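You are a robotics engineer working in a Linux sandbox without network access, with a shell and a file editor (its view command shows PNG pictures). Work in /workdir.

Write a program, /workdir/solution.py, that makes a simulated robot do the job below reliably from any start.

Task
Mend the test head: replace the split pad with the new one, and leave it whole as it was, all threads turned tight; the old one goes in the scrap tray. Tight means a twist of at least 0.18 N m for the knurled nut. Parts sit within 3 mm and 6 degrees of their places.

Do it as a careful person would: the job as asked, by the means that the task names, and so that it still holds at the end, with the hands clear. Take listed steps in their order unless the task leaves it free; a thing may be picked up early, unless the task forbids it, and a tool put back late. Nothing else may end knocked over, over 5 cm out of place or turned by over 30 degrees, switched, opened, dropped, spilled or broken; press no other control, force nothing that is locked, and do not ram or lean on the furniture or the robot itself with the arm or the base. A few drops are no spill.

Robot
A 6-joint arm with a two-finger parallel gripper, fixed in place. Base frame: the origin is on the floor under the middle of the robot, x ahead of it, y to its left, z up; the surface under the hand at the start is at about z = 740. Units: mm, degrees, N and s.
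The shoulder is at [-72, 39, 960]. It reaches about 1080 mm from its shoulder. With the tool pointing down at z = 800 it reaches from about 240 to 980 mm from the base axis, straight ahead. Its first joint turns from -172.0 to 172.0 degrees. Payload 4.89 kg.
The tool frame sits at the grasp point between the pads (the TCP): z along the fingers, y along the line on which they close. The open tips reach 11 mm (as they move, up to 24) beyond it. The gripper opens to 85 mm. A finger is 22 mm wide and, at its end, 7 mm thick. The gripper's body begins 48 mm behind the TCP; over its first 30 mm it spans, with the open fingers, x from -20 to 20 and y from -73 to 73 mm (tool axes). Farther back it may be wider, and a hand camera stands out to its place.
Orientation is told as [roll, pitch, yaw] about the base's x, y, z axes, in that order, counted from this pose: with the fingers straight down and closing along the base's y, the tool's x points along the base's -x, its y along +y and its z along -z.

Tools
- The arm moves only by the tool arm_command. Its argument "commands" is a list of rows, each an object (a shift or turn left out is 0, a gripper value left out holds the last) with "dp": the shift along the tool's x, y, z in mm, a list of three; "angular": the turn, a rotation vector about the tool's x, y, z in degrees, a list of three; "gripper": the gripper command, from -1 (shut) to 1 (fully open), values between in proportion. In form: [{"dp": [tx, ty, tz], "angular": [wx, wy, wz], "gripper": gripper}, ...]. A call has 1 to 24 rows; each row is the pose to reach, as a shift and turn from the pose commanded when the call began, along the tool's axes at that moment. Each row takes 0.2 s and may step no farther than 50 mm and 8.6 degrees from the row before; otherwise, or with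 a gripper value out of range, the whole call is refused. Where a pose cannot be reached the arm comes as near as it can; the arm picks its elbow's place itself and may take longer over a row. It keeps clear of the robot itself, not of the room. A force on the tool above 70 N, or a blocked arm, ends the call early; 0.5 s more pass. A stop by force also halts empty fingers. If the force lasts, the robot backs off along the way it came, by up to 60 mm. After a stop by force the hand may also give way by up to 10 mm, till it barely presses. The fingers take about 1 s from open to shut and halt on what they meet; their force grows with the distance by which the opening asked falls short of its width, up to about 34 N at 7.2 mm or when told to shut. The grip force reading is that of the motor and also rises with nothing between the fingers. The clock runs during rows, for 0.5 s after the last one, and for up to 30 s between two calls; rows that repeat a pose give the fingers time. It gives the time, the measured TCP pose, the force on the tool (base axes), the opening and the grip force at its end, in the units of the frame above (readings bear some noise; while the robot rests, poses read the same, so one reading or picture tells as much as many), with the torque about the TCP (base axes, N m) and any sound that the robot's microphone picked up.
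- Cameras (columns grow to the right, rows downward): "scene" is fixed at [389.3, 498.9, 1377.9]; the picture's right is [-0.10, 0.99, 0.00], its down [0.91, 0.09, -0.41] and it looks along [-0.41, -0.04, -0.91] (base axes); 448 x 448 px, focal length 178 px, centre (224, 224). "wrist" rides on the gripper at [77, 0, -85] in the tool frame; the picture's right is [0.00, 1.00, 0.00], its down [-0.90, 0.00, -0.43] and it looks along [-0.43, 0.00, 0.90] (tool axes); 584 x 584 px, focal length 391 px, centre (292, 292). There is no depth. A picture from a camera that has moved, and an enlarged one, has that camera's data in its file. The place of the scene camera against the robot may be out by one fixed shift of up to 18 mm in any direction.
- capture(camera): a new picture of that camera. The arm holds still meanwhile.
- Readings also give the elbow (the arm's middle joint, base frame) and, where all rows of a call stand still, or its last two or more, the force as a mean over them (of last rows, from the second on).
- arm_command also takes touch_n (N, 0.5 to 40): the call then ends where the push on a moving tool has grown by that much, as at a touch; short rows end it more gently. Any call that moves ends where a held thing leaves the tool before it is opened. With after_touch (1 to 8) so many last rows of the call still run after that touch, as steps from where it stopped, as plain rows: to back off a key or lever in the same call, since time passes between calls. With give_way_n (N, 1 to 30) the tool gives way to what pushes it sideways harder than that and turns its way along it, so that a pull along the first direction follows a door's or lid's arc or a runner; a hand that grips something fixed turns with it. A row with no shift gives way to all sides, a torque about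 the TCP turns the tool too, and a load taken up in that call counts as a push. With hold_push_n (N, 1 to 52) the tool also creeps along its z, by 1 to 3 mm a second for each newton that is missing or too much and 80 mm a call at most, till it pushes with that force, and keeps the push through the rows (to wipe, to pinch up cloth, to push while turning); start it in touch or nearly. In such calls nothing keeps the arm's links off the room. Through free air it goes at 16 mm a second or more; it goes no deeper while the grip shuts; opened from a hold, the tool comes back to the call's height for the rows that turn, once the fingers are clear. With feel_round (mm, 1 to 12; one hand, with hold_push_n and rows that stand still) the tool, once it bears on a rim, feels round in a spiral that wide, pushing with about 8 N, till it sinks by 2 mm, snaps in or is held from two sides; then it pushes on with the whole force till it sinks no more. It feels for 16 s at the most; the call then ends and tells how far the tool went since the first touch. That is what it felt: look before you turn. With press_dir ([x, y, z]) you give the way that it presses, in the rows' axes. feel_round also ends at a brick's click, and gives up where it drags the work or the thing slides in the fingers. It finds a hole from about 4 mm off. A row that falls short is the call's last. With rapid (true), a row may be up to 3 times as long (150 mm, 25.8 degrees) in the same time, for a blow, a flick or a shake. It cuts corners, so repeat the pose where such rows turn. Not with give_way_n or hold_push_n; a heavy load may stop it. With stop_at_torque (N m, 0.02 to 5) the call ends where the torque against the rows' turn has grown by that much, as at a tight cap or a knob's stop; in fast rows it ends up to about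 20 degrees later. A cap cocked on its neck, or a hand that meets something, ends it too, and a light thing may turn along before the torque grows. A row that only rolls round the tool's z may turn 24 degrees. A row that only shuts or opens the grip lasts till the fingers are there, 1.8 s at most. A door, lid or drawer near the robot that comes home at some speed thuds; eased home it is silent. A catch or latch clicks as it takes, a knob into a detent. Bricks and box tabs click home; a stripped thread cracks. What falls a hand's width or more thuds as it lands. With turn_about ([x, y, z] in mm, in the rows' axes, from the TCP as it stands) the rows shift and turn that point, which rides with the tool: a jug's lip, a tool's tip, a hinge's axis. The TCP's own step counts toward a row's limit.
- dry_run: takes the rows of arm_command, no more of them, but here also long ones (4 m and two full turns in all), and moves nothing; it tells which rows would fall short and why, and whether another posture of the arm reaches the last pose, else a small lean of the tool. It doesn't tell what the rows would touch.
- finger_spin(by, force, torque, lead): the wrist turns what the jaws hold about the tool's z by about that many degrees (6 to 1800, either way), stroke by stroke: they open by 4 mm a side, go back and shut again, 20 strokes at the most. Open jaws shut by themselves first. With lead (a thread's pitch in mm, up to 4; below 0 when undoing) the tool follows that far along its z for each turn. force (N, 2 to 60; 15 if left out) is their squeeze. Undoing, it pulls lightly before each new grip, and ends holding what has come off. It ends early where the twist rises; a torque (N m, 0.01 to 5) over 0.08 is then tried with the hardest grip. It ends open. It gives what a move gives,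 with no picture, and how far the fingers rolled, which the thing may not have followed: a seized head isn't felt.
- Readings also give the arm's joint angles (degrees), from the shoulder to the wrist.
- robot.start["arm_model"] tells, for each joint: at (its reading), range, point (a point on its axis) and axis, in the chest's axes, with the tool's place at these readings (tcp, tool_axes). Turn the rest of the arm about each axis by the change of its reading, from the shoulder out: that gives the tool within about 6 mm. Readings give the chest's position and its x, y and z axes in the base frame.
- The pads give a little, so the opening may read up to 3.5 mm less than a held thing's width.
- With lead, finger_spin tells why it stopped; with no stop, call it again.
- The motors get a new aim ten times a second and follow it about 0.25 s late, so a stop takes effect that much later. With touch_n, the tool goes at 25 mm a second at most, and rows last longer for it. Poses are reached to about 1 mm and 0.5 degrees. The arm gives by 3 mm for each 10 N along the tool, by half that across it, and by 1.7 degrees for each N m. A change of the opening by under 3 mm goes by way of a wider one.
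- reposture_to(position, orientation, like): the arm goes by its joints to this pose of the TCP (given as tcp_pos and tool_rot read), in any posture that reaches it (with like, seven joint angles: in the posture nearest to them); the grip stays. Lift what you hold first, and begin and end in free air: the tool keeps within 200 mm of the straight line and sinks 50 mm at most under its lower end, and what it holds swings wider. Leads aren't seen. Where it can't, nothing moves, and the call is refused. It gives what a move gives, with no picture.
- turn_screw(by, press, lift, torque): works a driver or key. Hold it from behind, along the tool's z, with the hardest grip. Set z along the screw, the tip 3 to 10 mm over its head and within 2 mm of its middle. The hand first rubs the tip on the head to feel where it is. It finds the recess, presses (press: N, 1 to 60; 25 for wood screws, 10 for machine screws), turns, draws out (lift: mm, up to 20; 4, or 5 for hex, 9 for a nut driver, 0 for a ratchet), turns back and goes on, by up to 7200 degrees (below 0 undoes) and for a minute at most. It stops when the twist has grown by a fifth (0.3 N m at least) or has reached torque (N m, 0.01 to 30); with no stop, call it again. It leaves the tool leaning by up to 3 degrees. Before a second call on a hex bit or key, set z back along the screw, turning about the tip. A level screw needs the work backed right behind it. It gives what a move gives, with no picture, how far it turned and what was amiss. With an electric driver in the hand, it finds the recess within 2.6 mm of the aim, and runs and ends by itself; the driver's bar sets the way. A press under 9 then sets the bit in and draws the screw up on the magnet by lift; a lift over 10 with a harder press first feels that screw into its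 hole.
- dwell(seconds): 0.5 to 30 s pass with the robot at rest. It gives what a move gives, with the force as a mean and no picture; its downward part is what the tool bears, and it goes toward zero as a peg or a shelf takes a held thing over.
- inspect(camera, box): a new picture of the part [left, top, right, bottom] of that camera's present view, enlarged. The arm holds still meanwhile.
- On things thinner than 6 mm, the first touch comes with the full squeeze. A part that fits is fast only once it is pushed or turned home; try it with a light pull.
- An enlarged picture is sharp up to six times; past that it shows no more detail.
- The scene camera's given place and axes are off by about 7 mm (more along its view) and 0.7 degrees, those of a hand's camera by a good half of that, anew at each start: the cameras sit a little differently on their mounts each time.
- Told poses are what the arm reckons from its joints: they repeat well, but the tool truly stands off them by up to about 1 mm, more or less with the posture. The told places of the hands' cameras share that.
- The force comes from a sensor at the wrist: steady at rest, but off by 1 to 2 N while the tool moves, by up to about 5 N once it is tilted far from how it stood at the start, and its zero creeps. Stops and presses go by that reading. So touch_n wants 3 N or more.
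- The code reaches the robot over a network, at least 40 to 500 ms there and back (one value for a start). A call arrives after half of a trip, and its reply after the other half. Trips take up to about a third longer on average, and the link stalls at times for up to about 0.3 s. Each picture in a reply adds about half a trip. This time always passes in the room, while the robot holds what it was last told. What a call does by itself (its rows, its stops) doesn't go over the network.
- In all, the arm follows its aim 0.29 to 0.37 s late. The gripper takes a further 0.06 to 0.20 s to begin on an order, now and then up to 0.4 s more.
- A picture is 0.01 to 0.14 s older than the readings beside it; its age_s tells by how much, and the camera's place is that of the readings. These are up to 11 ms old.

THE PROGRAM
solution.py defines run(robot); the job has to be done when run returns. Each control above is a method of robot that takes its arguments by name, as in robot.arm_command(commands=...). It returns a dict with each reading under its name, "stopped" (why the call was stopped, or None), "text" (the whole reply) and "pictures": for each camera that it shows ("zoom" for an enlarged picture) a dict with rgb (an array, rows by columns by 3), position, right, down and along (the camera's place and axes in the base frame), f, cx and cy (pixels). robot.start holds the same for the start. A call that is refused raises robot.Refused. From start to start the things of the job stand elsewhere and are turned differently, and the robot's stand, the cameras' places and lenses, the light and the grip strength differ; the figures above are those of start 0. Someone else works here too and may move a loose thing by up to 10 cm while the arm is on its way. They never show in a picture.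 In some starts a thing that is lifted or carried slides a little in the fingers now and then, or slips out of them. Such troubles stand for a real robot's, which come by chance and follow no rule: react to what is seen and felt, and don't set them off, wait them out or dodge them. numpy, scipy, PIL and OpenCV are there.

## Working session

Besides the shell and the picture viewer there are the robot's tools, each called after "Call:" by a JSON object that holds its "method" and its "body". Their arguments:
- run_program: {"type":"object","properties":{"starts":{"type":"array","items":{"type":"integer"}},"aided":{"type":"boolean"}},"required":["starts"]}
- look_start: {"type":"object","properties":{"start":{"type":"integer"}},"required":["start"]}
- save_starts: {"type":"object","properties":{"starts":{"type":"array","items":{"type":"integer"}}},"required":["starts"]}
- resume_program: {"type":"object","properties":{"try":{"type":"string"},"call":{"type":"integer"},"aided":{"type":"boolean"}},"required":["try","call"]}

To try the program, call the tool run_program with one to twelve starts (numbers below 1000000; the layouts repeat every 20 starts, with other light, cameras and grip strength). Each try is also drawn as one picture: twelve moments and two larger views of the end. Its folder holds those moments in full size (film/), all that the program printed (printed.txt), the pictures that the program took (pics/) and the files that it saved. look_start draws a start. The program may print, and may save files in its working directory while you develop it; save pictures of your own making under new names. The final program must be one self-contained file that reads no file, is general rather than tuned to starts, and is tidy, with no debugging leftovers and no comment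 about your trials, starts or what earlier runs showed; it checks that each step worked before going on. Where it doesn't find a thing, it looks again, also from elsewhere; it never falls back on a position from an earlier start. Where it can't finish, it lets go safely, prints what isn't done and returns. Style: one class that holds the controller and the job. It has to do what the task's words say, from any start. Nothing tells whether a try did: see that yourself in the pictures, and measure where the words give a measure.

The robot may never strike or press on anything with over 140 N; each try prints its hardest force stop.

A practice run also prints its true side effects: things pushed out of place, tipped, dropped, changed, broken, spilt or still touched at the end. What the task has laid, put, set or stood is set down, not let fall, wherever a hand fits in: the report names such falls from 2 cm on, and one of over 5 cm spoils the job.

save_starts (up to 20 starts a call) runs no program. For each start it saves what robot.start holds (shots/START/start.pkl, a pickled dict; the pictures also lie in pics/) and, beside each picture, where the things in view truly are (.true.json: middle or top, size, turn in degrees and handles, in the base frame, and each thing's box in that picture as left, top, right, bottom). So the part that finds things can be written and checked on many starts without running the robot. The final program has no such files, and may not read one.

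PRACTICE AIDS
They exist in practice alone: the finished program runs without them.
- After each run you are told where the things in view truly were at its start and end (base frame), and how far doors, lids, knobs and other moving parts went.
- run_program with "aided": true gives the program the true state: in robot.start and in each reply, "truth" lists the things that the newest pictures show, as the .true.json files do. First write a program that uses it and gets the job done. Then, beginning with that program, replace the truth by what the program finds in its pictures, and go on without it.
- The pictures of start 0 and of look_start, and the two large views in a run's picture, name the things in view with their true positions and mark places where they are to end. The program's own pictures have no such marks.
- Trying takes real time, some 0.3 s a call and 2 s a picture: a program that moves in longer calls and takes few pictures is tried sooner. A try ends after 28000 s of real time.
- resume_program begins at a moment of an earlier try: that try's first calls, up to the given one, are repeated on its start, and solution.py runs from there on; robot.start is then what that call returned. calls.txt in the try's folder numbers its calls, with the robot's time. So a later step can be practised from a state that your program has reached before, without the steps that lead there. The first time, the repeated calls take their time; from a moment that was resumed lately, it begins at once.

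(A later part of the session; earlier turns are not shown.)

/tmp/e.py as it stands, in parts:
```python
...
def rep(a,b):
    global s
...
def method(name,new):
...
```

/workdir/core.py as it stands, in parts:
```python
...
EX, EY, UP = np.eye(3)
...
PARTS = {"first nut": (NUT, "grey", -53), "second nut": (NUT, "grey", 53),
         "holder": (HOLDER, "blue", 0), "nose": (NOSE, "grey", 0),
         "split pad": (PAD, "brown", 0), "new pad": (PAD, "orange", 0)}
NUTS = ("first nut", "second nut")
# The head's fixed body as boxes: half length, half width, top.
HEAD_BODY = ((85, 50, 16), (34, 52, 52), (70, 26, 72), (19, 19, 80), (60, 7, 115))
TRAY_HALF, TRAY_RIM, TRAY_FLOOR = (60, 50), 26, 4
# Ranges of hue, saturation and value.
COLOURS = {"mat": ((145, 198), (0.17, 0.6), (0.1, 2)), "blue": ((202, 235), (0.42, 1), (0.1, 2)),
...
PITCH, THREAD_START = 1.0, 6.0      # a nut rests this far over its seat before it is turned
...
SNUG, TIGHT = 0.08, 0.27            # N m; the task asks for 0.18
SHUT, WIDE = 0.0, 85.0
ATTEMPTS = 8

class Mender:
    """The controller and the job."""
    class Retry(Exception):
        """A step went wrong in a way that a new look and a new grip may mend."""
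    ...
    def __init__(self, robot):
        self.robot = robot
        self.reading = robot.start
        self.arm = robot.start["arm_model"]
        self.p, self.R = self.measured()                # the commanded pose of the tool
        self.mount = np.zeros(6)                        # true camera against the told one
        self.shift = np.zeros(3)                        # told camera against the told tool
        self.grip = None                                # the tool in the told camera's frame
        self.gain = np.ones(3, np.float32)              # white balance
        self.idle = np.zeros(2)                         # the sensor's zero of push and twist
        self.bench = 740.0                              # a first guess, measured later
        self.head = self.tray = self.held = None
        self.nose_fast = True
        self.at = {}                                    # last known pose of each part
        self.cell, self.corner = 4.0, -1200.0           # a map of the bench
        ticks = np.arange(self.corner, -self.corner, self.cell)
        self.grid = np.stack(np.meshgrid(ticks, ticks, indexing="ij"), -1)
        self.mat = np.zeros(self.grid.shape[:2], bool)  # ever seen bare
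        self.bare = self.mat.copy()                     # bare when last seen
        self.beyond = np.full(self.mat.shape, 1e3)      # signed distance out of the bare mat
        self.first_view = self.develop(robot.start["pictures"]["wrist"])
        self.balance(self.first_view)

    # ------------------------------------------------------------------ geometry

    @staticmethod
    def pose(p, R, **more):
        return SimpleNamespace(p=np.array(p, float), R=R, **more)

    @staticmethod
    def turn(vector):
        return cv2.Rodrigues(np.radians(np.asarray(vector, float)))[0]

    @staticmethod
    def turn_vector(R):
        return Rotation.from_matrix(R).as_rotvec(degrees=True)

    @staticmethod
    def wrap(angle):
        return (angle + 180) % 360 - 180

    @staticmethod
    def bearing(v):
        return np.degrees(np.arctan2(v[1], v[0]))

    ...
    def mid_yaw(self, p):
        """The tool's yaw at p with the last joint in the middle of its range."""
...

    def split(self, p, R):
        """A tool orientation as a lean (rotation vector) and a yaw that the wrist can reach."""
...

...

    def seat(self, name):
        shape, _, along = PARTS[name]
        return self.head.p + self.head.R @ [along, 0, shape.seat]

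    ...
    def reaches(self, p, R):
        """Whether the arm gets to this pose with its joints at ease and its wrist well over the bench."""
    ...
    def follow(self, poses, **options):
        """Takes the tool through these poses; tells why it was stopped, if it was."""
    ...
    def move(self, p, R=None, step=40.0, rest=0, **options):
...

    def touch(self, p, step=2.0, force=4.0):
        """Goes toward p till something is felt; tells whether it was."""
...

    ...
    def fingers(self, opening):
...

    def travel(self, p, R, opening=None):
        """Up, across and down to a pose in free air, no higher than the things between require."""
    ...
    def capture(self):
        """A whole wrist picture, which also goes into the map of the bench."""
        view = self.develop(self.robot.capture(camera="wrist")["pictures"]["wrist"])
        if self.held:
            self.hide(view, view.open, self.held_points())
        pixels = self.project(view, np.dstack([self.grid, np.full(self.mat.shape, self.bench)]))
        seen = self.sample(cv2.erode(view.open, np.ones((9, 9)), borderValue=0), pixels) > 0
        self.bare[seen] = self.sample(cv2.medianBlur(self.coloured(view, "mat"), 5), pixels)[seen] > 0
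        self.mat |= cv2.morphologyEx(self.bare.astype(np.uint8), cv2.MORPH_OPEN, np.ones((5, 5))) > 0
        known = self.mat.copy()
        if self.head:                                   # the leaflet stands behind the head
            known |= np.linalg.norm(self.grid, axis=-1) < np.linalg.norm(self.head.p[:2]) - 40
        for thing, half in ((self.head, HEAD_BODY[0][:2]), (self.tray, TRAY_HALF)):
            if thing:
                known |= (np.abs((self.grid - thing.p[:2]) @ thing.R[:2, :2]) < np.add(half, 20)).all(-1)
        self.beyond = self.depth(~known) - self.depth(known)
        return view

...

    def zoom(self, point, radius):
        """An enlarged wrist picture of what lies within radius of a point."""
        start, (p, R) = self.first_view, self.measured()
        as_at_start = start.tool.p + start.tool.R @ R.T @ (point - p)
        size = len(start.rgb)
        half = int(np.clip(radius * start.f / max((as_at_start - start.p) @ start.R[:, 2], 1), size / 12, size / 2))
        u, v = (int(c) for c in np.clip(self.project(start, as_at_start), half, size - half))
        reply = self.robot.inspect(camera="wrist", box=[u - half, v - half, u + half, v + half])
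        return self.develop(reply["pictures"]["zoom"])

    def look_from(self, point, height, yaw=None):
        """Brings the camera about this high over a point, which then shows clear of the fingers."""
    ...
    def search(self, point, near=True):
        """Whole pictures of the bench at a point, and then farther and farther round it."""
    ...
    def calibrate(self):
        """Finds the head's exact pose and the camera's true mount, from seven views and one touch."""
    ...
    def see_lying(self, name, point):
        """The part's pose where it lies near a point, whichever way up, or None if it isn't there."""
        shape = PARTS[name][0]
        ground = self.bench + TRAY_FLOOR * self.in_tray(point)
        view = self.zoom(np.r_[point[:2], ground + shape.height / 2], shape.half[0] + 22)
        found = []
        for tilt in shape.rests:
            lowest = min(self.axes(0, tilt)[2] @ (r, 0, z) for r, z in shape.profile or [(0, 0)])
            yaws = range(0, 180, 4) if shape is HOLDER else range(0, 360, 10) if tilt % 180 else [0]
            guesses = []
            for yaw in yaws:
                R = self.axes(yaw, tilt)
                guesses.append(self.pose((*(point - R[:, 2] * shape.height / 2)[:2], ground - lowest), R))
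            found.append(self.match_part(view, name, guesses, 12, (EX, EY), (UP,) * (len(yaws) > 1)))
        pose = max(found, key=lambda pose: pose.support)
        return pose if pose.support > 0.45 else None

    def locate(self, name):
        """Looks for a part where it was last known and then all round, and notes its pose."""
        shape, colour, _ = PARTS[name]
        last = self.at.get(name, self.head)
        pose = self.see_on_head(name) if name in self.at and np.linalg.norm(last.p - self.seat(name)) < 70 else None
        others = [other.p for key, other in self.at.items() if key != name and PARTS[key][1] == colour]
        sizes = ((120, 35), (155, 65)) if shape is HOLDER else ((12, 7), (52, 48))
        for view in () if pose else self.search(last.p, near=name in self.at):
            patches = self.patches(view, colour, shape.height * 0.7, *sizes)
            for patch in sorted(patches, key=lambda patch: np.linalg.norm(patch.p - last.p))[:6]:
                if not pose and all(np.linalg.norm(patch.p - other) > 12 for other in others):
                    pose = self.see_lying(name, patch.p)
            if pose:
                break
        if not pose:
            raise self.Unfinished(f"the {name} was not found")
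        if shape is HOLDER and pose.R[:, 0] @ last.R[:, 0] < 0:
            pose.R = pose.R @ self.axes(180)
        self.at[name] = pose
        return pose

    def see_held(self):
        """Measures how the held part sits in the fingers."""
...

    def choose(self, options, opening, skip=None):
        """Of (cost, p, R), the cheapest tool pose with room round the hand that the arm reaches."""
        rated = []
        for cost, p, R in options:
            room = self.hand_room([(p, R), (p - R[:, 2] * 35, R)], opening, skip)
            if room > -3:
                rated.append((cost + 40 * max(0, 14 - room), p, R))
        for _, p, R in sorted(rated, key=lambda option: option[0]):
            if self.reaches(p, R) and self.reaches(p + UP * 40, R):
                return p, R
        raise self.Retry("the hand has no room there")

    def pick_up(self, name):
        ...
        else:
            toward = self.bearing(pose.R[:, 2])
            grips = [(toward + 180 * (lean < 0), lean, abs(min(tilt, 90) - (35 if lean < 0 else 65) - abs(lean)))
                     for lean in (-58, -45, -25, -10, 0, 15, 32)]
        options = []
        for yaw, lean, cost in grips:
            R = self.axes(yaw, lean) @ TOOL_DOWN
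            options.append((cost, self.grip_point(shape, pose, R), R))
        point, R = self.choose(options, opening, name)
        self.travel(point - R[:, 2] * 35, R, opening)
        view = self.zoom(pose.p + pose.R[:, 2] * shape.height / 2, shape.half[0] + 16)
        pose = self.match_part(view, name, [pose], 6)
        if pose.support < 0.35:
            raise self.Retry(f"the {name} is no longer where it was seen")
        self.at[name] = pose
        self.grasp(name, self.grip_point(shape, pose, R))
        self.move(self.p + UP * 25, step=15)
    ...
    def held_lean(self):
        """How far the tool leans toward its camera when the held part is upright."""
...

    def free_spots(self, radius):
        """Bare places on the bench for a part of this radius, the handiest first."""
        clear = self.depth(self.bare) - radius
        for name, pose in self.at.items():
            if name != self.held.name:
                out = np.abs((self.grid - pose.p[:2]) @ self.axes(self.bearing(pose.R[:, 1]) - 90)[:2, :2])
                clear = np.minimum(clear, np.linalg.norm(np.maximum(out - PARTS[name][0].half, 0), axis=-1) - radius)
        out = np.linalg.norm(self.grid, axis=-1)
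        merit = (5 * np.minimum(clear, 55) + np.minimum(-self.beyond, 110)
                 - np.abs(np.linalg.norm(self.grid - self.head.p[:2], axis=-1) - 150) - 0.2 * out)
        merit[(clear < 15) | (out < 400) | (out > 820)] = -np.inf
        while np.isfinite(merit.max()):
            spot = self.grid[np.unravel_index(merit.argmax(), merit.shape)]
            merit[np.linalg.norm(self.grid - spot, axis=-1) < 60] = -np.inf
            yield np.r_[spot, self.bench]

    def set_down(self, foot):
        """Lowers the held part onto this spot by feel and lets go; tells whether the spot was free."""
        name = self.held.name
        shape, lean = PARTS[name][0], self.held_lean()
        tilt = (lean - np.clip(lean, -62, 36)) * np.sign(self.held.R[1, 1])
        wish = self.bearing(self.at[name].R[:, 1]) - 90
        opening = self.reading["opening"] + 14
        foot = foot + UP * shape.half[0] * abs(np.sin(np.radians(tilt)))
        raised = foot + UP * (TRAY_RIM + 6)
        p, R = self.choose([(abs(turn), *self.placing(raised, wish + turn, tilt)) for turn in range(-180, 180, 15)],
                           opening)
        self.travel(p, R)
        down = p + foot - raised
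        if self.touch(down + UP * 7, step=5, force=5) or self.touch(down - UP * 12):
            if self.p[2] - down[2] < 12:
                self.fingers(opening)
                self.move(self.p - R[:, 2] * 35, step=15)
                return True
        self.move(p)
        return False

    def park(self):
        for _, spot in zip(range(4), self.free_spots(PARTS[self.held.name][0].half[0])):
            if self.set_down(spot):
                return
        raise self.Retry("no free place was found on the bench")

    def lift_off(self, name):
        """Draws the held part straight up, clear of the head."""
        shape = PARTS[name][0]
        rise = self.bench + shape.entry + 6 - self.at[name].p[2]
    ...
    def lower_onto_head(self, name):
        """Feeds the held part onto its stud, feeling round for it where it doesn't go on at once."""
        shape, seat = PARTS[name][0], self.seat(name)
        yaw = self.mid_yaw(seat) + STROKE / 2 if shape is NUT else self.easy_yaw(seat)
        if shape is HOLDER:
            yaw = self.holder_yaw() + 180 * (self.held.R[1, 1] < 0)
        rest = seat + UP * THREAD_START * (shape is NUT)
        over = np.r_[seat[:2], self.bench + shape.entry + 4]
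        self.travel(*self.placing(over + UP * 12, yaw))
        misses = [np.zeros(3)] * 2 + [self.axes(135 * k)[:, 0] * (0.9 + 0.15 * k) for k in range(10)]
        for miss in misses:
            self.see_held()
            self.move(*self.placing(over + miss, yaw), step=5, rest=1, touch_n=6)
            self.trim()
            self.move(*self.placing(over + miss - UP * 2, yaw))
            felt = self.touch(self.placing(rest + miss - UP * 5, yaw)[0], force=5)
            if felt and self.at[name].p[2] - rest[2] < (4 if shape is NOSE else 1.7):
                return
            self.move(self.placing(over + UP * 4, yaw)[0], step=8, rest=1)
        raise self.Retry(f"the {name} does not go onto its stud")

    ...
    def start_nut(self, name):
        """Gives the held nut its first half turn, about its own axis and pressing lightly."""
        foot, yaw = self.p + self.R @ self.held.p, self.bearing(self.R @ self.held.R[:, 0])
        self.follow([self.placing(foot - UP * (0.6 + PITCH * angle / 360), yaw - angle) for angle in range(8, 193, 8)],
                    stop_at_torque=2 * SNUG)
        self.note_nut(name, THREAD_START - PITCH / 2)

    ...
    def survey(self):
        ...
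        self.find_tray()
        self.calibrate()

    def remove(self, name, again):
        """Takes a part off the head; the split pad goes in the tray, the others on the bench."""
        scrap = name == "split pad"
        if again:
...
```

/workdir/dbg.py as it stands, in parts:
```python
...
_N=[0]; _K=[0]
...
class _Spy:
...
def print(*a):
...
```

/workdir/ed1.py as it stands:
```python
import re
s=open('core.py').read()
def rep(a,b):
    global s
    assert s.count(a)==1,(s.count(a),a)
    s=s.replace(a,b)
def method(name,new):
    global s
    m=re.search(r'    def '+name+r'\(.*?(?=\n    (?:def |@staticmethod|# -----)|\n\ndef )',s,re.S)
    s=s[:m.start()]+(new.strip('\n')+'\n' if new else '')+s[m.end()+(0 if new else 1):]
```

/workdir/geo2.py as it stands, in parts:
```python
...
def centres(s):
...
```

```bash
cd /workdir && cat ed1.py - > /tmp/e.py <<'EOF'
rep('''# The head's fixed body as boxes: half length, half width, top.
HEAD_BODY = ((85, 50, 16), (34, 52, 52), (70, 26, 72), (19, 19, 80), (60, 7, 115))
TRAY_HALF, TRAY_RIM, TRAY_FLOOR = (60, 50), 26, 4
''','''# The fixed body of the head and the tray as boxes: middle (x, y), half length, half width, top.
HEAD_BODY = ((0, 0, 85, 50, 16), (0, 0, 34, 52, 52), (0, 0, 70, 26, 72), (0, 0, 19, 19, 80),
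             (-53, 0, 6, 6, 109), (0, 0, 5, 5, 115), (53, 0, 6, 6, 109))
TRAY_HALF, TRAY_RIM, TRAY_FLOOR = (60, 50), 26, 4
TRAY_BODY = ((0, 0, *TRAY_HALF, TRAY_FLOOR), (-58, 0, 2, 50, TRAY_RIM), (58, 0, 2, 50, TRAY_RIM),
             (0, -48, 60, 2, TRAY_RIM), (0, 48, 60, 2, TRAY_RIM))
''')
rep('ATTEMPTS = 8','ATTEMPTS = 12')
method('room','''
    def boxes(self, skip=None):
        """The known things on the bench as boxes: middle, axes, half length and width, top."""
        boxes = [(thing.p + thing.R @ (x, y, 0), thing.R, half, self.bench + top)
                 for thing, body in ((self.head, HEAD_BODY), (self.tray, TRAY_BODY)) if thing
                 for x, y, *half, top in body]
        for name, pose in self.at.items():
            if name not in (skip, self.held and self.held.name):
                shape = PARTS[name][0]
                middle = pose.p + pose.R[:, 2] * shape.height / 2
                top = middle[2] + np.abs(pose.R[2]) @ (*shape.half, shape.height / 2)
                boxes.append((middle, self.axes(self.bearing(pose.R[:, 1]) - 90), shape.half, top))
        return boxes

    def room(self, centres, radii, skip=None, floor=False):
        """The least gap between some balls and what stands on the bench.

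        Whatever bounds the bare mat is taken to rise as steeply as the leaflet does.
        """
        height = centres[:, 2] - self.bench
        i, j = np.clip((centres[:, :2] - self.corner) / self.cell + 0.5, 0, len(self.mat) - 1).astype(int).T
        gaps = [np.maximum((height - 2 * self.beyond[i, j]) / 5 ** 0.5, height - 270)]
        gaps += [height] if floor else []
        for middle, axes, half, top in self.boxes(skip):
            out = np.c_[np.abs((centres - middle) @ axes)[:, :2] - half, centres[:, 2] - top]
            gaps.append(np.linalg.norm(np.maximum(out, 0), axis=1) + np.minimum(out.max(1), 0))
        return np.min(np.array(gaps) - radii)

    def distances(self):
        """For each cell of the map, how far it is from the nearest known thing."""
        nearest = np.full(self.mat.shape, np.inf)
        for middle, axes, half, _ in self.boxes():
            out = np.abs((self.grid - middle[:2]) @ axes[:2, :2]) - half
            nearest = np.minimum(nearest, np.linalg.norm(np.maximum(out, 0), axis=-1))
        return nearest

    def chart(self):
        """Works out where the bench is known to bear nothing tall."""
        self.known |= self.mat | (self.distances() < 20)
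        if self.head:                                   # the leaflet stands behind the head
            self.known |= np.linalg.norm(self.grid, axis=-1) < np.linalg.norm(self.head.p[:2]) - 40
        self.beyond = self.depth(~self.known) - self.depth(self.known)

    def depth(self, region):
        return cv2.distanceTransform(region.astype(np.uint8), cv2.DIST_L2, 5) * self.cell
''')
a=s.index("        known = self.mat.copy()\n"); b=s.index("    def zoom(")
s=s[:a]+"        self.chart()\n        return view\n\n"+s[b:]
rep('''        self.beyond = np.full(self.mat.shape, 1e3)      # signed distance out of the bare mat
''','''        self.known = self.mat.copy()                    # bare or under a known thing
        self.beyond = np.full(self.mat.shape, 1e3)      # signed distance out of the known part
''')
rep('''        self.at[name] = pose
        return pose
''','''        self.at[name] = pose
        self.chart()
        return pose
''')
method('placing','''
    def placing(self, foot, axes):
        """The tool pose that gives the held part this pose."""
        R = axes @ self.held.R.T
        return foot - R @ self.held.p, R
''')
a=s.index("        clear = self.depth(self.bare) - radius"); b=s.index("        out = np.linalg.norm(self.grid, axis=-1)")
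s=s[:a]+"        clear = np.minimum(self.depth(self.bare), self.distances()) - radius\n"+s[b:]
method('set_down','''
    def set_down(self, spot):
        """Lowers the held part onto this spot by feel and lets go; tells whether the spot was free.

        The part is set as nearly upright as the hand can lean, and tipped outward only to gain reach.
        """
        name = self.held.name
        shape, lean = PARTS[name][0], self.held_lean()
        tilt = (lean - np.clip(lean, -62, 36)) * np.sign(self.held.R[1, 1])
        wish = self.bearing(self.at[name].R[:, 1]) - 90
        opening, hover = self.reading["opening"] + 14, TRAY_RIM + 6
        options = []
        for outward in (0, 7, 14, 22, 32):
            for turn in range(-180, 180, 15):
                axes = self.turn(self.axes(self.bearing(spot))[:, 1] * -outward) @ self.axes(wish + turn, tilt)
                foot = spot + UP * (hover - self.lowest(shape, axes))
                options.append((abs(turn) + 40 * outward, *self.placing(foot, axes)))
        p, R = self.choose(options, opening, -hover)
        self.travel(p, R)
        down = p - UP * hover
        if self.touch(down + UP * 7, step=5, force=5) or self.touch(down - UP * 12):
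            if self.p[2] - down[2] < 12:
                self.fingers(opening)
                self.move(self.p - R[:, 2] * 35, step=15)
                return True
        self.move(p)
        return False
''')
method('park','''
    def park(self):
        """Sets the held part down on a bare place, and looks round for one if none is known."""
        radius = PARTS[self.held.name][0].half[0]
        views = self.search(self.foreground(), near=False)
        while not any(self.set_down(spot) for _, spot in zip(range(3), self.free_spots(radius))):
            if not next(views, None):
                raise self.Retry("no free place was found on the bench")
''')
rep('def choose(self, options, opening, skip=None):','def choose(self, options, opening, rise, skip=None):')
rep('''the cheapest tool pose with room round the hand that the arm reaches."""''','''the cheapest pose with room for the hand, in reach there and after the rise."""''')
rep('self.reaches(p + UP * 40, R)','self.reaches(p + UP * rise, R)')
rep('self.choose(options, opening, name)','self.choose(options, opening, 40, name)')
rep('self.travel(*self.placing(over + UP * 12, yaw))','axes = self.axes(yaw)\n        self.travel(*self.placing(over + UP * 12, axes))')
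for x in ('over + miss','over + miss - UP * 2','rest + miss - UP * 5','over + UP * 4'): rep(f'self.placing({x}, yaw)',f'self.placing({x}, axes)')
rep('''        self.follow([self.placing(foot - UP * (0.6 + PITCH * angle / 360), yaw - angle) for angle in range(8, 193, 8)],
                    stop_at_torque=2 * SNUG)''','''        self.follow([self.placing(foot - UP * (0.6 + PITCH * angle / 360), self.axes(yaw - angle))
                     for angle in range(8, 193, 8)], stop_at_torque=2 * SNUG)''')
rep('''            lowest = min(self.axes(0, tilt)[2] @ (r, 0, z) for r, z in shape.profile or [(0, 0)])
''','')
rep('ground - lowest), R))','ground - self.lowest(shape, R)), R))')
rep('''    def seat(self, name):''','''    @staticmethod
    def lowest(shape, R):
        """The height of a part's lowest point over its foot when it is turned to R."""
        if not shape.profile:
            return -np.abs(R[2, :2]) @ shape.half
        return min(z * R[2, 2] - r * np.hypot(*R[2, :2]) for r, z in shape.profile)

    def foreground(self):
        """A point of the bench between the robot and the head."""
        return self.head.p - self.axes(self.bearing(self.head.p))[:, 0] * 160

    def seat(self, name):''')
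rep('''        self.calibrate()

''','''        self.calibrate()
        self.look_from(self.foreground(), 370, self.mid_yaw(self.foreground()))
        self.capture()

''')
open('core.py','w').write(s)
EOF
python3 /tmp/e.py && cat > inj.py <<'EOF'

# ---- fault injection (development only)
_M=[]
_init=Mender.__init__
def _i(self,robot):
    _M.append(self); _init(self,robot)
    global _RNG; _RNG=np.random.default_rng(int(np.asarray(robot.start['pictures']['wrist']['rgb'],int).sum())+SEED)
Mender.__init__=_i
_DROPS={}
_ga=_Spy.__getattr__
def _g(s,n):
    f=_ga(s,n)
    def call(**k):
        m=_M[0] if _M else None
        if n=='arm_command' and m and m.held and 'stop_at_torque' not in k and len(k['commands'])>2 and not any('gripper' in r for r in k['commands']):
            name=m.held.name; rows=k['commands']
            if _DROPS.get((name,_STEP[0]),0)<1 and _RNG.random()<RATE*len(rows)*(0.25 if 'touch_n' in k else 1):
                j=int(_RNG.integers(len(rows))); _DROPS[(name,_STEP[0])]=1
                rows=[dict(r) for r in (rows+[rows[-1]]*9)[:max(j+9,0)]][:24]
                if j+4<len(rows):
                    rows[j]['gripper']=(m.reading['opening']+5)/85*2-1; rows[j+4]['gripper']=-1.0
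                    where=m.p+m.R@rows[j]['dp']
                    f(commands=rows); o=f(commands=[{'gripper':-1.0}]*3)
                    o=dict(o,stopped='the held thing left the tool')
                    print('DROP',name,(where-m.head.p).round(),'->',[((np.array(t['centre'])-m.head.p).round().tolist(),t.get('tilt')) for t in s.r.capture(camera='wrist')['truth'] if t['name'].split()[-1]==name.split()[-1] and (name[-3:]!='pad' or t['name']==name)]); _N[0]+=1
                    return o
        return f(**k)
    return call
_Spy.__getattr__=_g
EOF
(cat core.py dbg.py inj.py; echo "SEED=1; RATE=0.022") > solution.py; python3 -c "import core"
```

```text
(no output)
```

Call:
{"method": "run_program", "body": {"starts": [6,7,8,16,18,19,21,23], "aided": true}}

```text
start 6: the program ran to its end; ended at 737 s after 354 calls; force stops 0; side effects: none; picture: runs/020_start6/film.png
truly, at the start (base frame, mm): backing ring middle [278.0, 735.0, 816.0], turned 0.0 degrees; new pad middle [461.0, 695.0, 752.0], turned 50.0 degrees; pad holder middle [278.0, 735.0, 834.0], turned 0.0 degrees; scrap top [498.0, 795.0, 744.0], turned 0.0 degrees
truly, at the end (base frame, mm): new pad middle [277.0, 735.0, 832.0], turned 49.0 degrees; pad holder middle [277.0, 734.0, 834.0], turned 0.0 degrees; centring nose middle [278.0, 735.0, 855.0], turned 0.0 degrees; knurled nut middle [225.0, 735.0, 847.0], turned 154.0 degrees; knurled nut middle [331.0, 735.0, 848.0], turned -154.0 degrees; split pad middle [497.0, 795.0, 756.0], turned 0.0 degrees; scrap top [498.0, 795.0, 744.0], turned 0.0 degrees; scrap tray middle [498.0, 795.0, 753.0], turned 0.0 degrees; leaflet middle [169.0, 931.0, 873.0], turned 17.0 degrees
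c55 DROP first nut [ -46. -143.   48.] -> [([-38.0, -140.0, 8.0], 0)]
c56 Trying again: the first nut slipped out of the fingers.
c114 DROP split pad [220.  60.  70.] -> [([219.0, 60.0, 15.0], 0)]
c115 Trying again: the split pad slipped out of the fingers.
c173 DROP holder [ -0.  -0. 117.] -> [([-1.0, 0.0, 93.0], 0)]
c174 Trying again: the holder slipped out of the fingers.
c242 DROP second nut [ 54.   0. 133.] -> [([-53.0, 0.0, 107.0], 0), ([53.0, 0.0, 113.0], 0)]
c243 Trying again: the second nut slipped out of the fingers.
c284 DROP second nut [ 53.   0. 126.] -> [([-53.0, 0.0, 107.0], 0), ([53.0, 0.0, 107.0], 0)]
c285 Trying again: the second nut slipped out of the fingers.
c313 The second nut is tight at 0.50 N m.
c320 DROP first nut [-53.  -0. 126.] -> [([-53.0, 0.0, 107.0], 0), ([53.0, 0.0, 107.0], 0)]
c321 Trying again: the first nut slipped out of the fingers.
c340 The first nut is tight at 0.28 N m.
c347 The second nut is tight at 0.41 N m.
c352 The test head is mended and the split pad is in the scrap tray.

start 7: the program ran to its end; ended at 872 s after 400 calls; force stops 0; side effects: none; picture: runs/020_start7/film.png
truly, at the start (base frame, mm): backing ring middle [328.0, 735.0, 816.0], turned 0.0 degrees; new pad middle [362.0, 539.0, 752.0], turned -152.0 degrees; pad holder middle [328.0, 735.0, 834.0], turned 0.0 degrees; centring nose middle [328.0, 735.0, 855.0], turned 0.0 degrees; knurled nut middle [275.0, 735.0, 848.0], turned 0.0 degrees; knurled nut middle [381.0, 735.0, 848.0], turned 0.0 degrees; split pad middle [328.0, 735.0, 832.0], turned 0.0 degrees; scrap top [548.0, 795.0, 744.0], turned 0.0 degrees
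truly, at the end (base frame, mm): new pad middle [328.0, 735.0, 832.0], turned -150.0 degrees; pad holder middle [328.0, 734.0, 834.0], turned 0.0 degrees; centring nose middle [328.0, 735.0, 855.0], turned 0.0 degrees; knurled nut middle [275.0, 735.0, 847.0], turned 149.0 degrees; knurled nut middle [381.0, 735.0, 848.0], turned -143.0 degrees; split pad middle [546.0, 794.0, 756.0], turned 3.0 degrees; scrap top [548.0, 795.0, 744.0], turned 0.0 degrees; scrap tray middle [548.0, 795.0, 753.0], turned 0.0 degrees; leaflet middle [251.0, 947.0, 873.0], turned -5.0 degrees
c81 DROP second nut [ 82. -89. 154.] -> [([-56.0, -139.0, 8.0], 0), ([85.0, -84.0, 8.0], 0)]
c82 Trying again: the second nut slipped out of the fingers.
c92 DROP holder [-200.   13.  128.] -> [([-202.0, 12.0, 4.0], 0)]
c93 Trying again: the holder slipped out of the fingers.
c127 Trying again: the new pad is no longer where it was seen.
c143 DROP new pad [ -0.   0. 114.] -> [([-0.0, 0.0, 91.0], 0)]
c144 Trying again: the new pad slipped out of the fingers.
c173 DROP nose [-137.  -91.  156.] -> [([-129.0, -85.0, 8.0], 0)]
c174 Trying again: the nose slipped out of the fingers.
c288 DROP second nut [ 53.  -0. 126.] -> [([-53.0, 0.0, 107.0], 0), ([53.0, 0.0, 107.0], 0)]
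c289 Trying again: the second nut slipped out of the fingers.
c342 The second nut is tight at 0.38 N m.
c360 DROP first nut [-53.   0. 126.] -> [([-53.0, 0.0, 106.0], 0), ([53.0, 0.0, 107.0], 0)]
c361 Trying again: the first nut slipped out of the fingers.
c380 The first nut is tight at 0.29 N m.
c393 The second nut is tight at 0.50 N m.
c398 The test head is mended and the split pad is in the scrap tray.

start 8: the program ran to its end; ended at 811 s after 372 calls; force stops 0; side effects: none; picture: runs/020_start8/film.png
truly, at the start (base frame, mm): backing ring middle [378.0, 685.0, 816.0], turned 0.0 degrees; new pad middle [253.0, 791.0, 752.0], turned -2.0 degrees; pad holder middle [378.0, 685.0, 834.0], turned 0.0 degrees; centring nose middle [378.0, 685.0, 855.0], turned 0.0 degrees; knurled nut middle [325.0, 685.0, 848.0], turned 0.0 degrees; split pad middle [378.0, 685.0, 832.0], turned 0.0 degrees
truly, at the end (base frame, mm): new pad middle [378.0, 685.0, 832.0], turned -2.0 degrees; pad holder middle [378.0, 685.0, 834.0], turned -1.0 degrees; centring nose middle [378.0, 685.0, 855.0], turned 0.0 degrees; knurled nut middle [325.0, 685.0, 847.0], turned -84.0 degrees; knurled nut middle [431.0, 685.0, 848.0], turned 109.0 degrees; split pad middle [596.0, 745.0, 756.0], turned 3.0 degrees; scrap top [598.0, 745.0, 744.0], turned 0.0 degrees; scrap tray middle [598.0, 745.0, 753.0], turned 0.0 degrees; leaflet middle [373.0, 993.0, 873.0], turned -2.0 degrees
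c52 DROP first nut [ -70. -133.  153.] -> [([-49.0, -235.0, 12.0], 43)]
c53 Trying again: the first nut slipped out of the fingers.
c79 DROP second nut [ 53.   0. 137.] -> [([-49.0, -232.0, 12.0], 43), ([53.0, 0.0, 114.0], 0)]
c80 Trying again: the second nut slipped out of the fingers.
c177 DROP holder [  82. -173.  125.] -> [([82.0, -175.0, 5.0], 0)]
c178 Trying again: the holder slipped out of the fingers.
c213 Trying again: the first nut was set down for a straighter grip.
c326 The second nut is tight at 0.49 N m.
c342 DROP first nut [-53.  -0. 126.] -> [([-53.0, 0.0, 108.0], 0), ([53.0, 0.0, 108.0], 0)]
c343 Trying again: the first nut slipped out of the fingers.
c358 The first nut is tight at 0.29 N m.
c365 The second nut is tight at 0.47 N m.
c370 The test head is mended and the split pad is in the scrap tray.

start 16: the program ran to its end; ended at 882 s after 358 calls; force stops 0; side effects: none; picture: runs/020_start16/film.png
truly, at the start (base frame, mm): backing ring middle [328.0, 685.0, 816.0], turned 0.0 degrees; new pad middle [418.0, 556.0, 752.0], turned -123.0 degrees; pad holder middle [328.0, 685.0, 834.0], turned 0.0 degrees; centring nose middle [328.0, 685.0, 855.0], turned 0.0 degrees; knurled nut middle [275.0, 685.0, 848.0], turned 0.0 degrees; knurled nut middle [381.0, 685.0, 848.0], turned 0.0 degrees; split pad middle [328.0, 685.0, 832.0], turned 0.0 degrees; scrap top [484.0, 704.0, 744.0], turned 74.0 degrees
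truly, at the end (base frame, mm): new pad middle [328.0, 685.0, 832.0], turned -118.0 degrees; pad holder middle [327.0, 684.0, 834.0], turned 0.0 degrees; centring nose middle [328.0, 685.0, 855.0], turned 0.0 degrees; knurled nut middle [275.0, 685.0, 847.0], turned 143.0 degrees; knurled nut middle [381.0, 685.0, 848.0], turned -173.0 degrees; split pad middle [484.0, 704.0, 756.0], turned 0.0 degrees; scrap top [484.0, 704.0, 744.0], turned 74.0 degrees; scrap tray middle [484.0, 704.0, 753.0], turned 74.0 degrees; leaflet middle [348.0, 904.0, 873.0], turned 4.0 degrees
c87 DROP holder [ -0.  -0. 147.] -> [([-1.0, 0.0, 94.0], 0)]
c88 Trying again: the holder slipped out of the fingers.
c130 Trying again: the new pad is no longer where it was seen.
c242 Trying again: the second nut was set down for a straighter grip.
c309 The second nut is tight at 0.52 N m.
c327 DROP first nut [-53.  -0. 126.] -> [([-54.0, 0.0, 107.0], 0), ([52.0, 0.0, 108.0], 0)]
c328 Trying again: the first nut slipped out of the fingers.
c339 The first nut is tight at 0.30 N m.
c351 The second nut is tight at 0.43 N m.
c356 The test head is mended and the split pad is in the scrap tray.

start 18: the program ran to its end; ended at 988 s after 412 calls; force stops 0; side effects: none; picture: runs/020_start18/film.png
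truly, at the start (base frame, mm): new pad middle [428.0, 552.0, 752.0], turned -127.0 degrees; pad holder middle [378.0, 685.0, 834.0], turned 0.0 degrees; knurled nut middle [325.0, 685.0, 848.0], turned 0.0 degrees; knurled nut middle [431.0, 685.0, 848.0], turned 0.0 degrees; scrap top [598.0, 745.0, 744.0], turned 0.0 degrees
truly, at the end (base frame, mm): new pad middle [378.0, 684.0, 832.0], turned -127.0 degrees; pad holder middle [378.0, 684.0, 834.0], turned 0.0 degrees; centring nose middle [378.0, 685.0, 855.0], turned 2.0 degrees; knurled nut middle [325.0, 685.0, 847.0], turned 52.0 degrees; knurled nut middle [431.0, 685.0, 848.0], turned -144.0 degrees; split pad middle [597.0, 744.0, 756.0], turned 3.0 degrees; scrap top [598.0, 745.0, 744.0], turned 0.0 degrees; scrap tray middle [598.0, 745.0, 753.0], turned 0.0 degrees; leaflet middle [484.0, 1035.0, 873.0], turned 2.0 degrees
c97 DROP nose [134. -97.  91.] -> [([133.0, -87.0, 9.0], 0)]
c98 Trying again: the nose slipped out of the fingers.
c166 DROP holder [-179.   63.  164.] -> [([-206.0, 70.0, 5.0], 0)]
c167 Trying again: the holder slipped out of the fingers.
c201 DROP first nut [ -70. -133.   85.] -> [([-56.0, -91.0, 9.0], 180), ([-154.0, -53.0, 9.0], 0)]
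c202 Trying again: the first nut slipped out of the fingers.
c222 Trying again: the first nut was set down for a straighter grip.
c238 Trying again: the first nut was set down for a straighter grip.
c285 DROP second nut [ 53.   0. 150.] -> [([-53.0, 0.0, 108.0], 0), ([53.0, 0.0, 114.0], 0)]
c286 Trying again: the second nut slipped out of the fingers.
c336 DROP second nut [ 53.  -0. 126.] -> [([-53.0, 0.0, 108.0], 0), ([53.0, 0.0, 108.0], 0)]
c337 Trying again: the second nut slipped out of the fingers.
c359 The second nut is tight at 0.39 N m.
c376 DROP first nut [-53.   0. 126.] -> [([-53.0, 0.0, 108.0], 0), ([53.0, 0.0, 108.0], 0)]
c377 Trying again: the first nut slipped out of the fingers.
c394 The first nut is tight at 0.29 N m.
c405 The second nut is tight at 0.43 N m.
c410 The test head is mended and the split pad is in the scrap tray.

start 19: the program ran to its end; ended at 948 s after 392 calls; force stops 0; side effects: none; picture: runs/020_start19/film.png
truly, at the start (base frame, mm): new pad middle [427.0, 573.0, 752.0], turned 46.0 degrees; pad holder middle [378.0, 685.0, 834.0], turned 0.0 degrees; centring nose middle [378.0, 685.0, 855.0], turned 0.0 degrees; knurled nut middle [325.0, 685.0, 848.0], turned 0.0 degrees; knurled nut middle [431.0, 685.0, 848.0], turned 0.0 degrees; split pad middle [378.0, 685.0, 832.0], turned 0.0 degrees; scrap top [577.0, 619.0, 744.0], turned 163.0 degrees
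truly, at the end (base frame, mm): new pad middle [378.0, 684.0, 832.0], turned 50.0 degrees; pad holder middle [377.0, 685.0, 834.0], turned -1.0 degrees; centring nose middle [378.0, 685.0, 855.0], turned 0.0 degrees; knurled nut middle [325.0, 685.0, 847.0], turned 147.0 degrees; knurled nut middle [431.0, 685.0, 848.0], turned -146.0 degrees; split pad middle [578.0, 619.0, 756.0], turned 0.0 degrees; scrap top [577.0, 619.0, 744.0], turned 163.0 degrees; scrap tray middle [577.0, 619.0, 753.0], turned 163.0 degrees; leaflet middle [446.0, 866.0, 873.0], turned 8.0 degrees
c168 DROP holder [ -1.   0. 152.] -> [([0.0, -0.0, 94.0], 0)]
c169 Trying again: the holder slipped out of the fingers.
c196 Trying again: the first nut is no longer where it was seen.
c302 DROP second nut [ 53.   0. 126.] -> [([-53.0, -0.0, 108.0], 0), ([53.0, -0.0, 108.0], 0)]
c303 Trying again: the second nut slipped out of the fingers.
c327 The second nut is tight at 0.45 N m.
c344 DROP first nut [-53.  -0. 126.] -> [([-53.0, -0.0, 108.0], 0), ([53.0, -0.0, 108.0], 0)]
c345 Trying again: the first nut slipped out of the fingers.
c363 The first nut is tight at 0.31 N m.
c370 DROP second nut [ 53.   0. 126.] -> [([-53.0, -0.0, 107.0], 0), ([53.0, -0.0, 108.0], 0)]
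c371 Trying again: the second nut slipped out of the fingers.
c385 The second nut is tight at 0.43 N m.
c390 The test head is mended and the split pad is in the scrap tray.

start 21: the program ran to its end; ended at 392 s after 176 calls; force stops 0; side effects: th pad old was dropped, not set down; picture: runs/020_start21/film.png
truly, at the start (base frame, mm): new pad middle [389.0, 584.0, 752.0], turned -18.0 degrees; pad holder middle [328.0, 685.0, 834.0], turned 0.0 degrees; centring nose middle [328.0, 685.0, 855.0], turned 0.0 degrees; knurled nut middle [275.0, 685.0, 848.0], turned 0.0 degrees; knurled nut middle [381.0, 685.0, 848.0], turned 0.0 degrees; split pad middle [328.0, 685.0, 832.0], turned 0.0 degrees; scrap top [585.0, 657.0, 744.0], turned 103.0 degrees
truly, at the end (base frame, mm): backing ring middle [328.0, 685.0, 816.0], turned 0.0 degrees; new pad middle [389.0, 584.0, 752.0], turned -18.0 degrees; pad holder middle [368.0, 449.0, 745.0], turned 0.0 degrees; centring nose middle [168.0, 664.0, 749.0], turned 0.0 degrees; knurled nut middle [276.0, 544.0, 749.0], turned -90.0 degrees; knurled nut middle [196.0, 584.0, 749.0], turned -93.0 degrees; split pad middle [432.0, 644.0, 758.0], turned 4.0 degrees; scrap top [586.0, 657.0, 744.0], turned 103.0 degrees; scrap tray middle [586.0, 657.0, 753.0], turned 103.0 degrees
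c92 DROP holder [  40. -237.   20.] -> [([40.0, -236.0, 5.0], 0)]
c93 Trying again: the holder slipped out of the fingers.
c113 DROP split pad [196. -19. 175.] -> []
c114 Trying again: the split pad slipped out of the fingers.
c128 Trying again: the split pad is no longer where it was seen.
c174 Stopped: the split pad was not found. Not done: take off the split pad; fit the new pad; fit the nose; fit the holder; fit the first nut; fit the second nut; tighten the second nut; tighten the first nut; tighten the second nut; check the scrap tray.

start 23: the program ran to its end; ended at 651 s after 324 calls; force stops 0; side effects: none; picture: runs/020_start23/film.png
truly, at the start (base frame, mm): new pad middle [465.0, 478.0, 752.0], turned -133.0 degrees; pad holder middle [278.0, 535.0, 834.0], turned 0.0 degrees; centring nose middle [278.0, 535.0, 855.0], turned 0.0 degrees; knurled nut middle [225.0, 535.0, 848.0], turned 0.0 degrees; knurled nut middle [331.0, 535.0, 848.0], turned 0.0 degrees; split pad middle [278.0, 535.0, 832.0], turned 0.0 degrees; scrap top [498.0, 595.0, 744.0], turned 0.0 degrees
truly, at the end (base frame, mm): pad holder middle [277.0, 535.0, 834.0], turned 0.0 degrees; centring nose middle [278.0, 535.0, 855.0], turned 0.0 degrees; knurled nut middle [225.0, 535.0, 848.0], turned -173.0 degrees; knurled nut middle [-22.0, 481.0, 754.0], turned -6.0 degrees; split pad middle [500.0, 594.0, 756.0], turned -126.0 degrees; scrap top [500.0, 595.0, 744.0], turned 1.0 degrees
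c79 DROP second nut [  30. -147.  154.] -> [([-66.0, -135.0, 9.0], 0), ([-300.0, -54.0, 14.0], 90)]
c80 Trying again: the second nut slipped out of the fingers.
c119 Trying again: the split pad slipped out of the fingers.
c135 DROP split pad [157.  60. 175.] -> [([123.0, 221.0, 12.0], 0)]
c136 Trying again: the split pad slipped out of the fingers.
c256 Trying again: the second nut is no longer where it was seen.
c262 Trying again: the second nut is no longer where it was seen.
c268 Trying again: the second nut is no longer where it was seen.
c274 Trying again: the second nut is no longer where it was seen.
c280 Trying again: the second nut is no longer where it was seen.
c286 Trying again: the second nut is no longer where it was seen.
c292 Trying again: the second nut is no longer where it was seen.
c298 Trying again: the second nut is no longer where it was seen.
c304 Trying again: the second nut is no longer where it was seen.
c310 Trying again: the second nut is no longer where it was seen.
c316 Trying again: the second nut is no longer where it was seen.
c322 Trying again: the second nut is no longer where it was seen.
c322 Stopped: a step failed too often. Not done: fit the second nut; tighten the second nut; tighten the first nut; tighten the second nut; check the scrap tray.
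```

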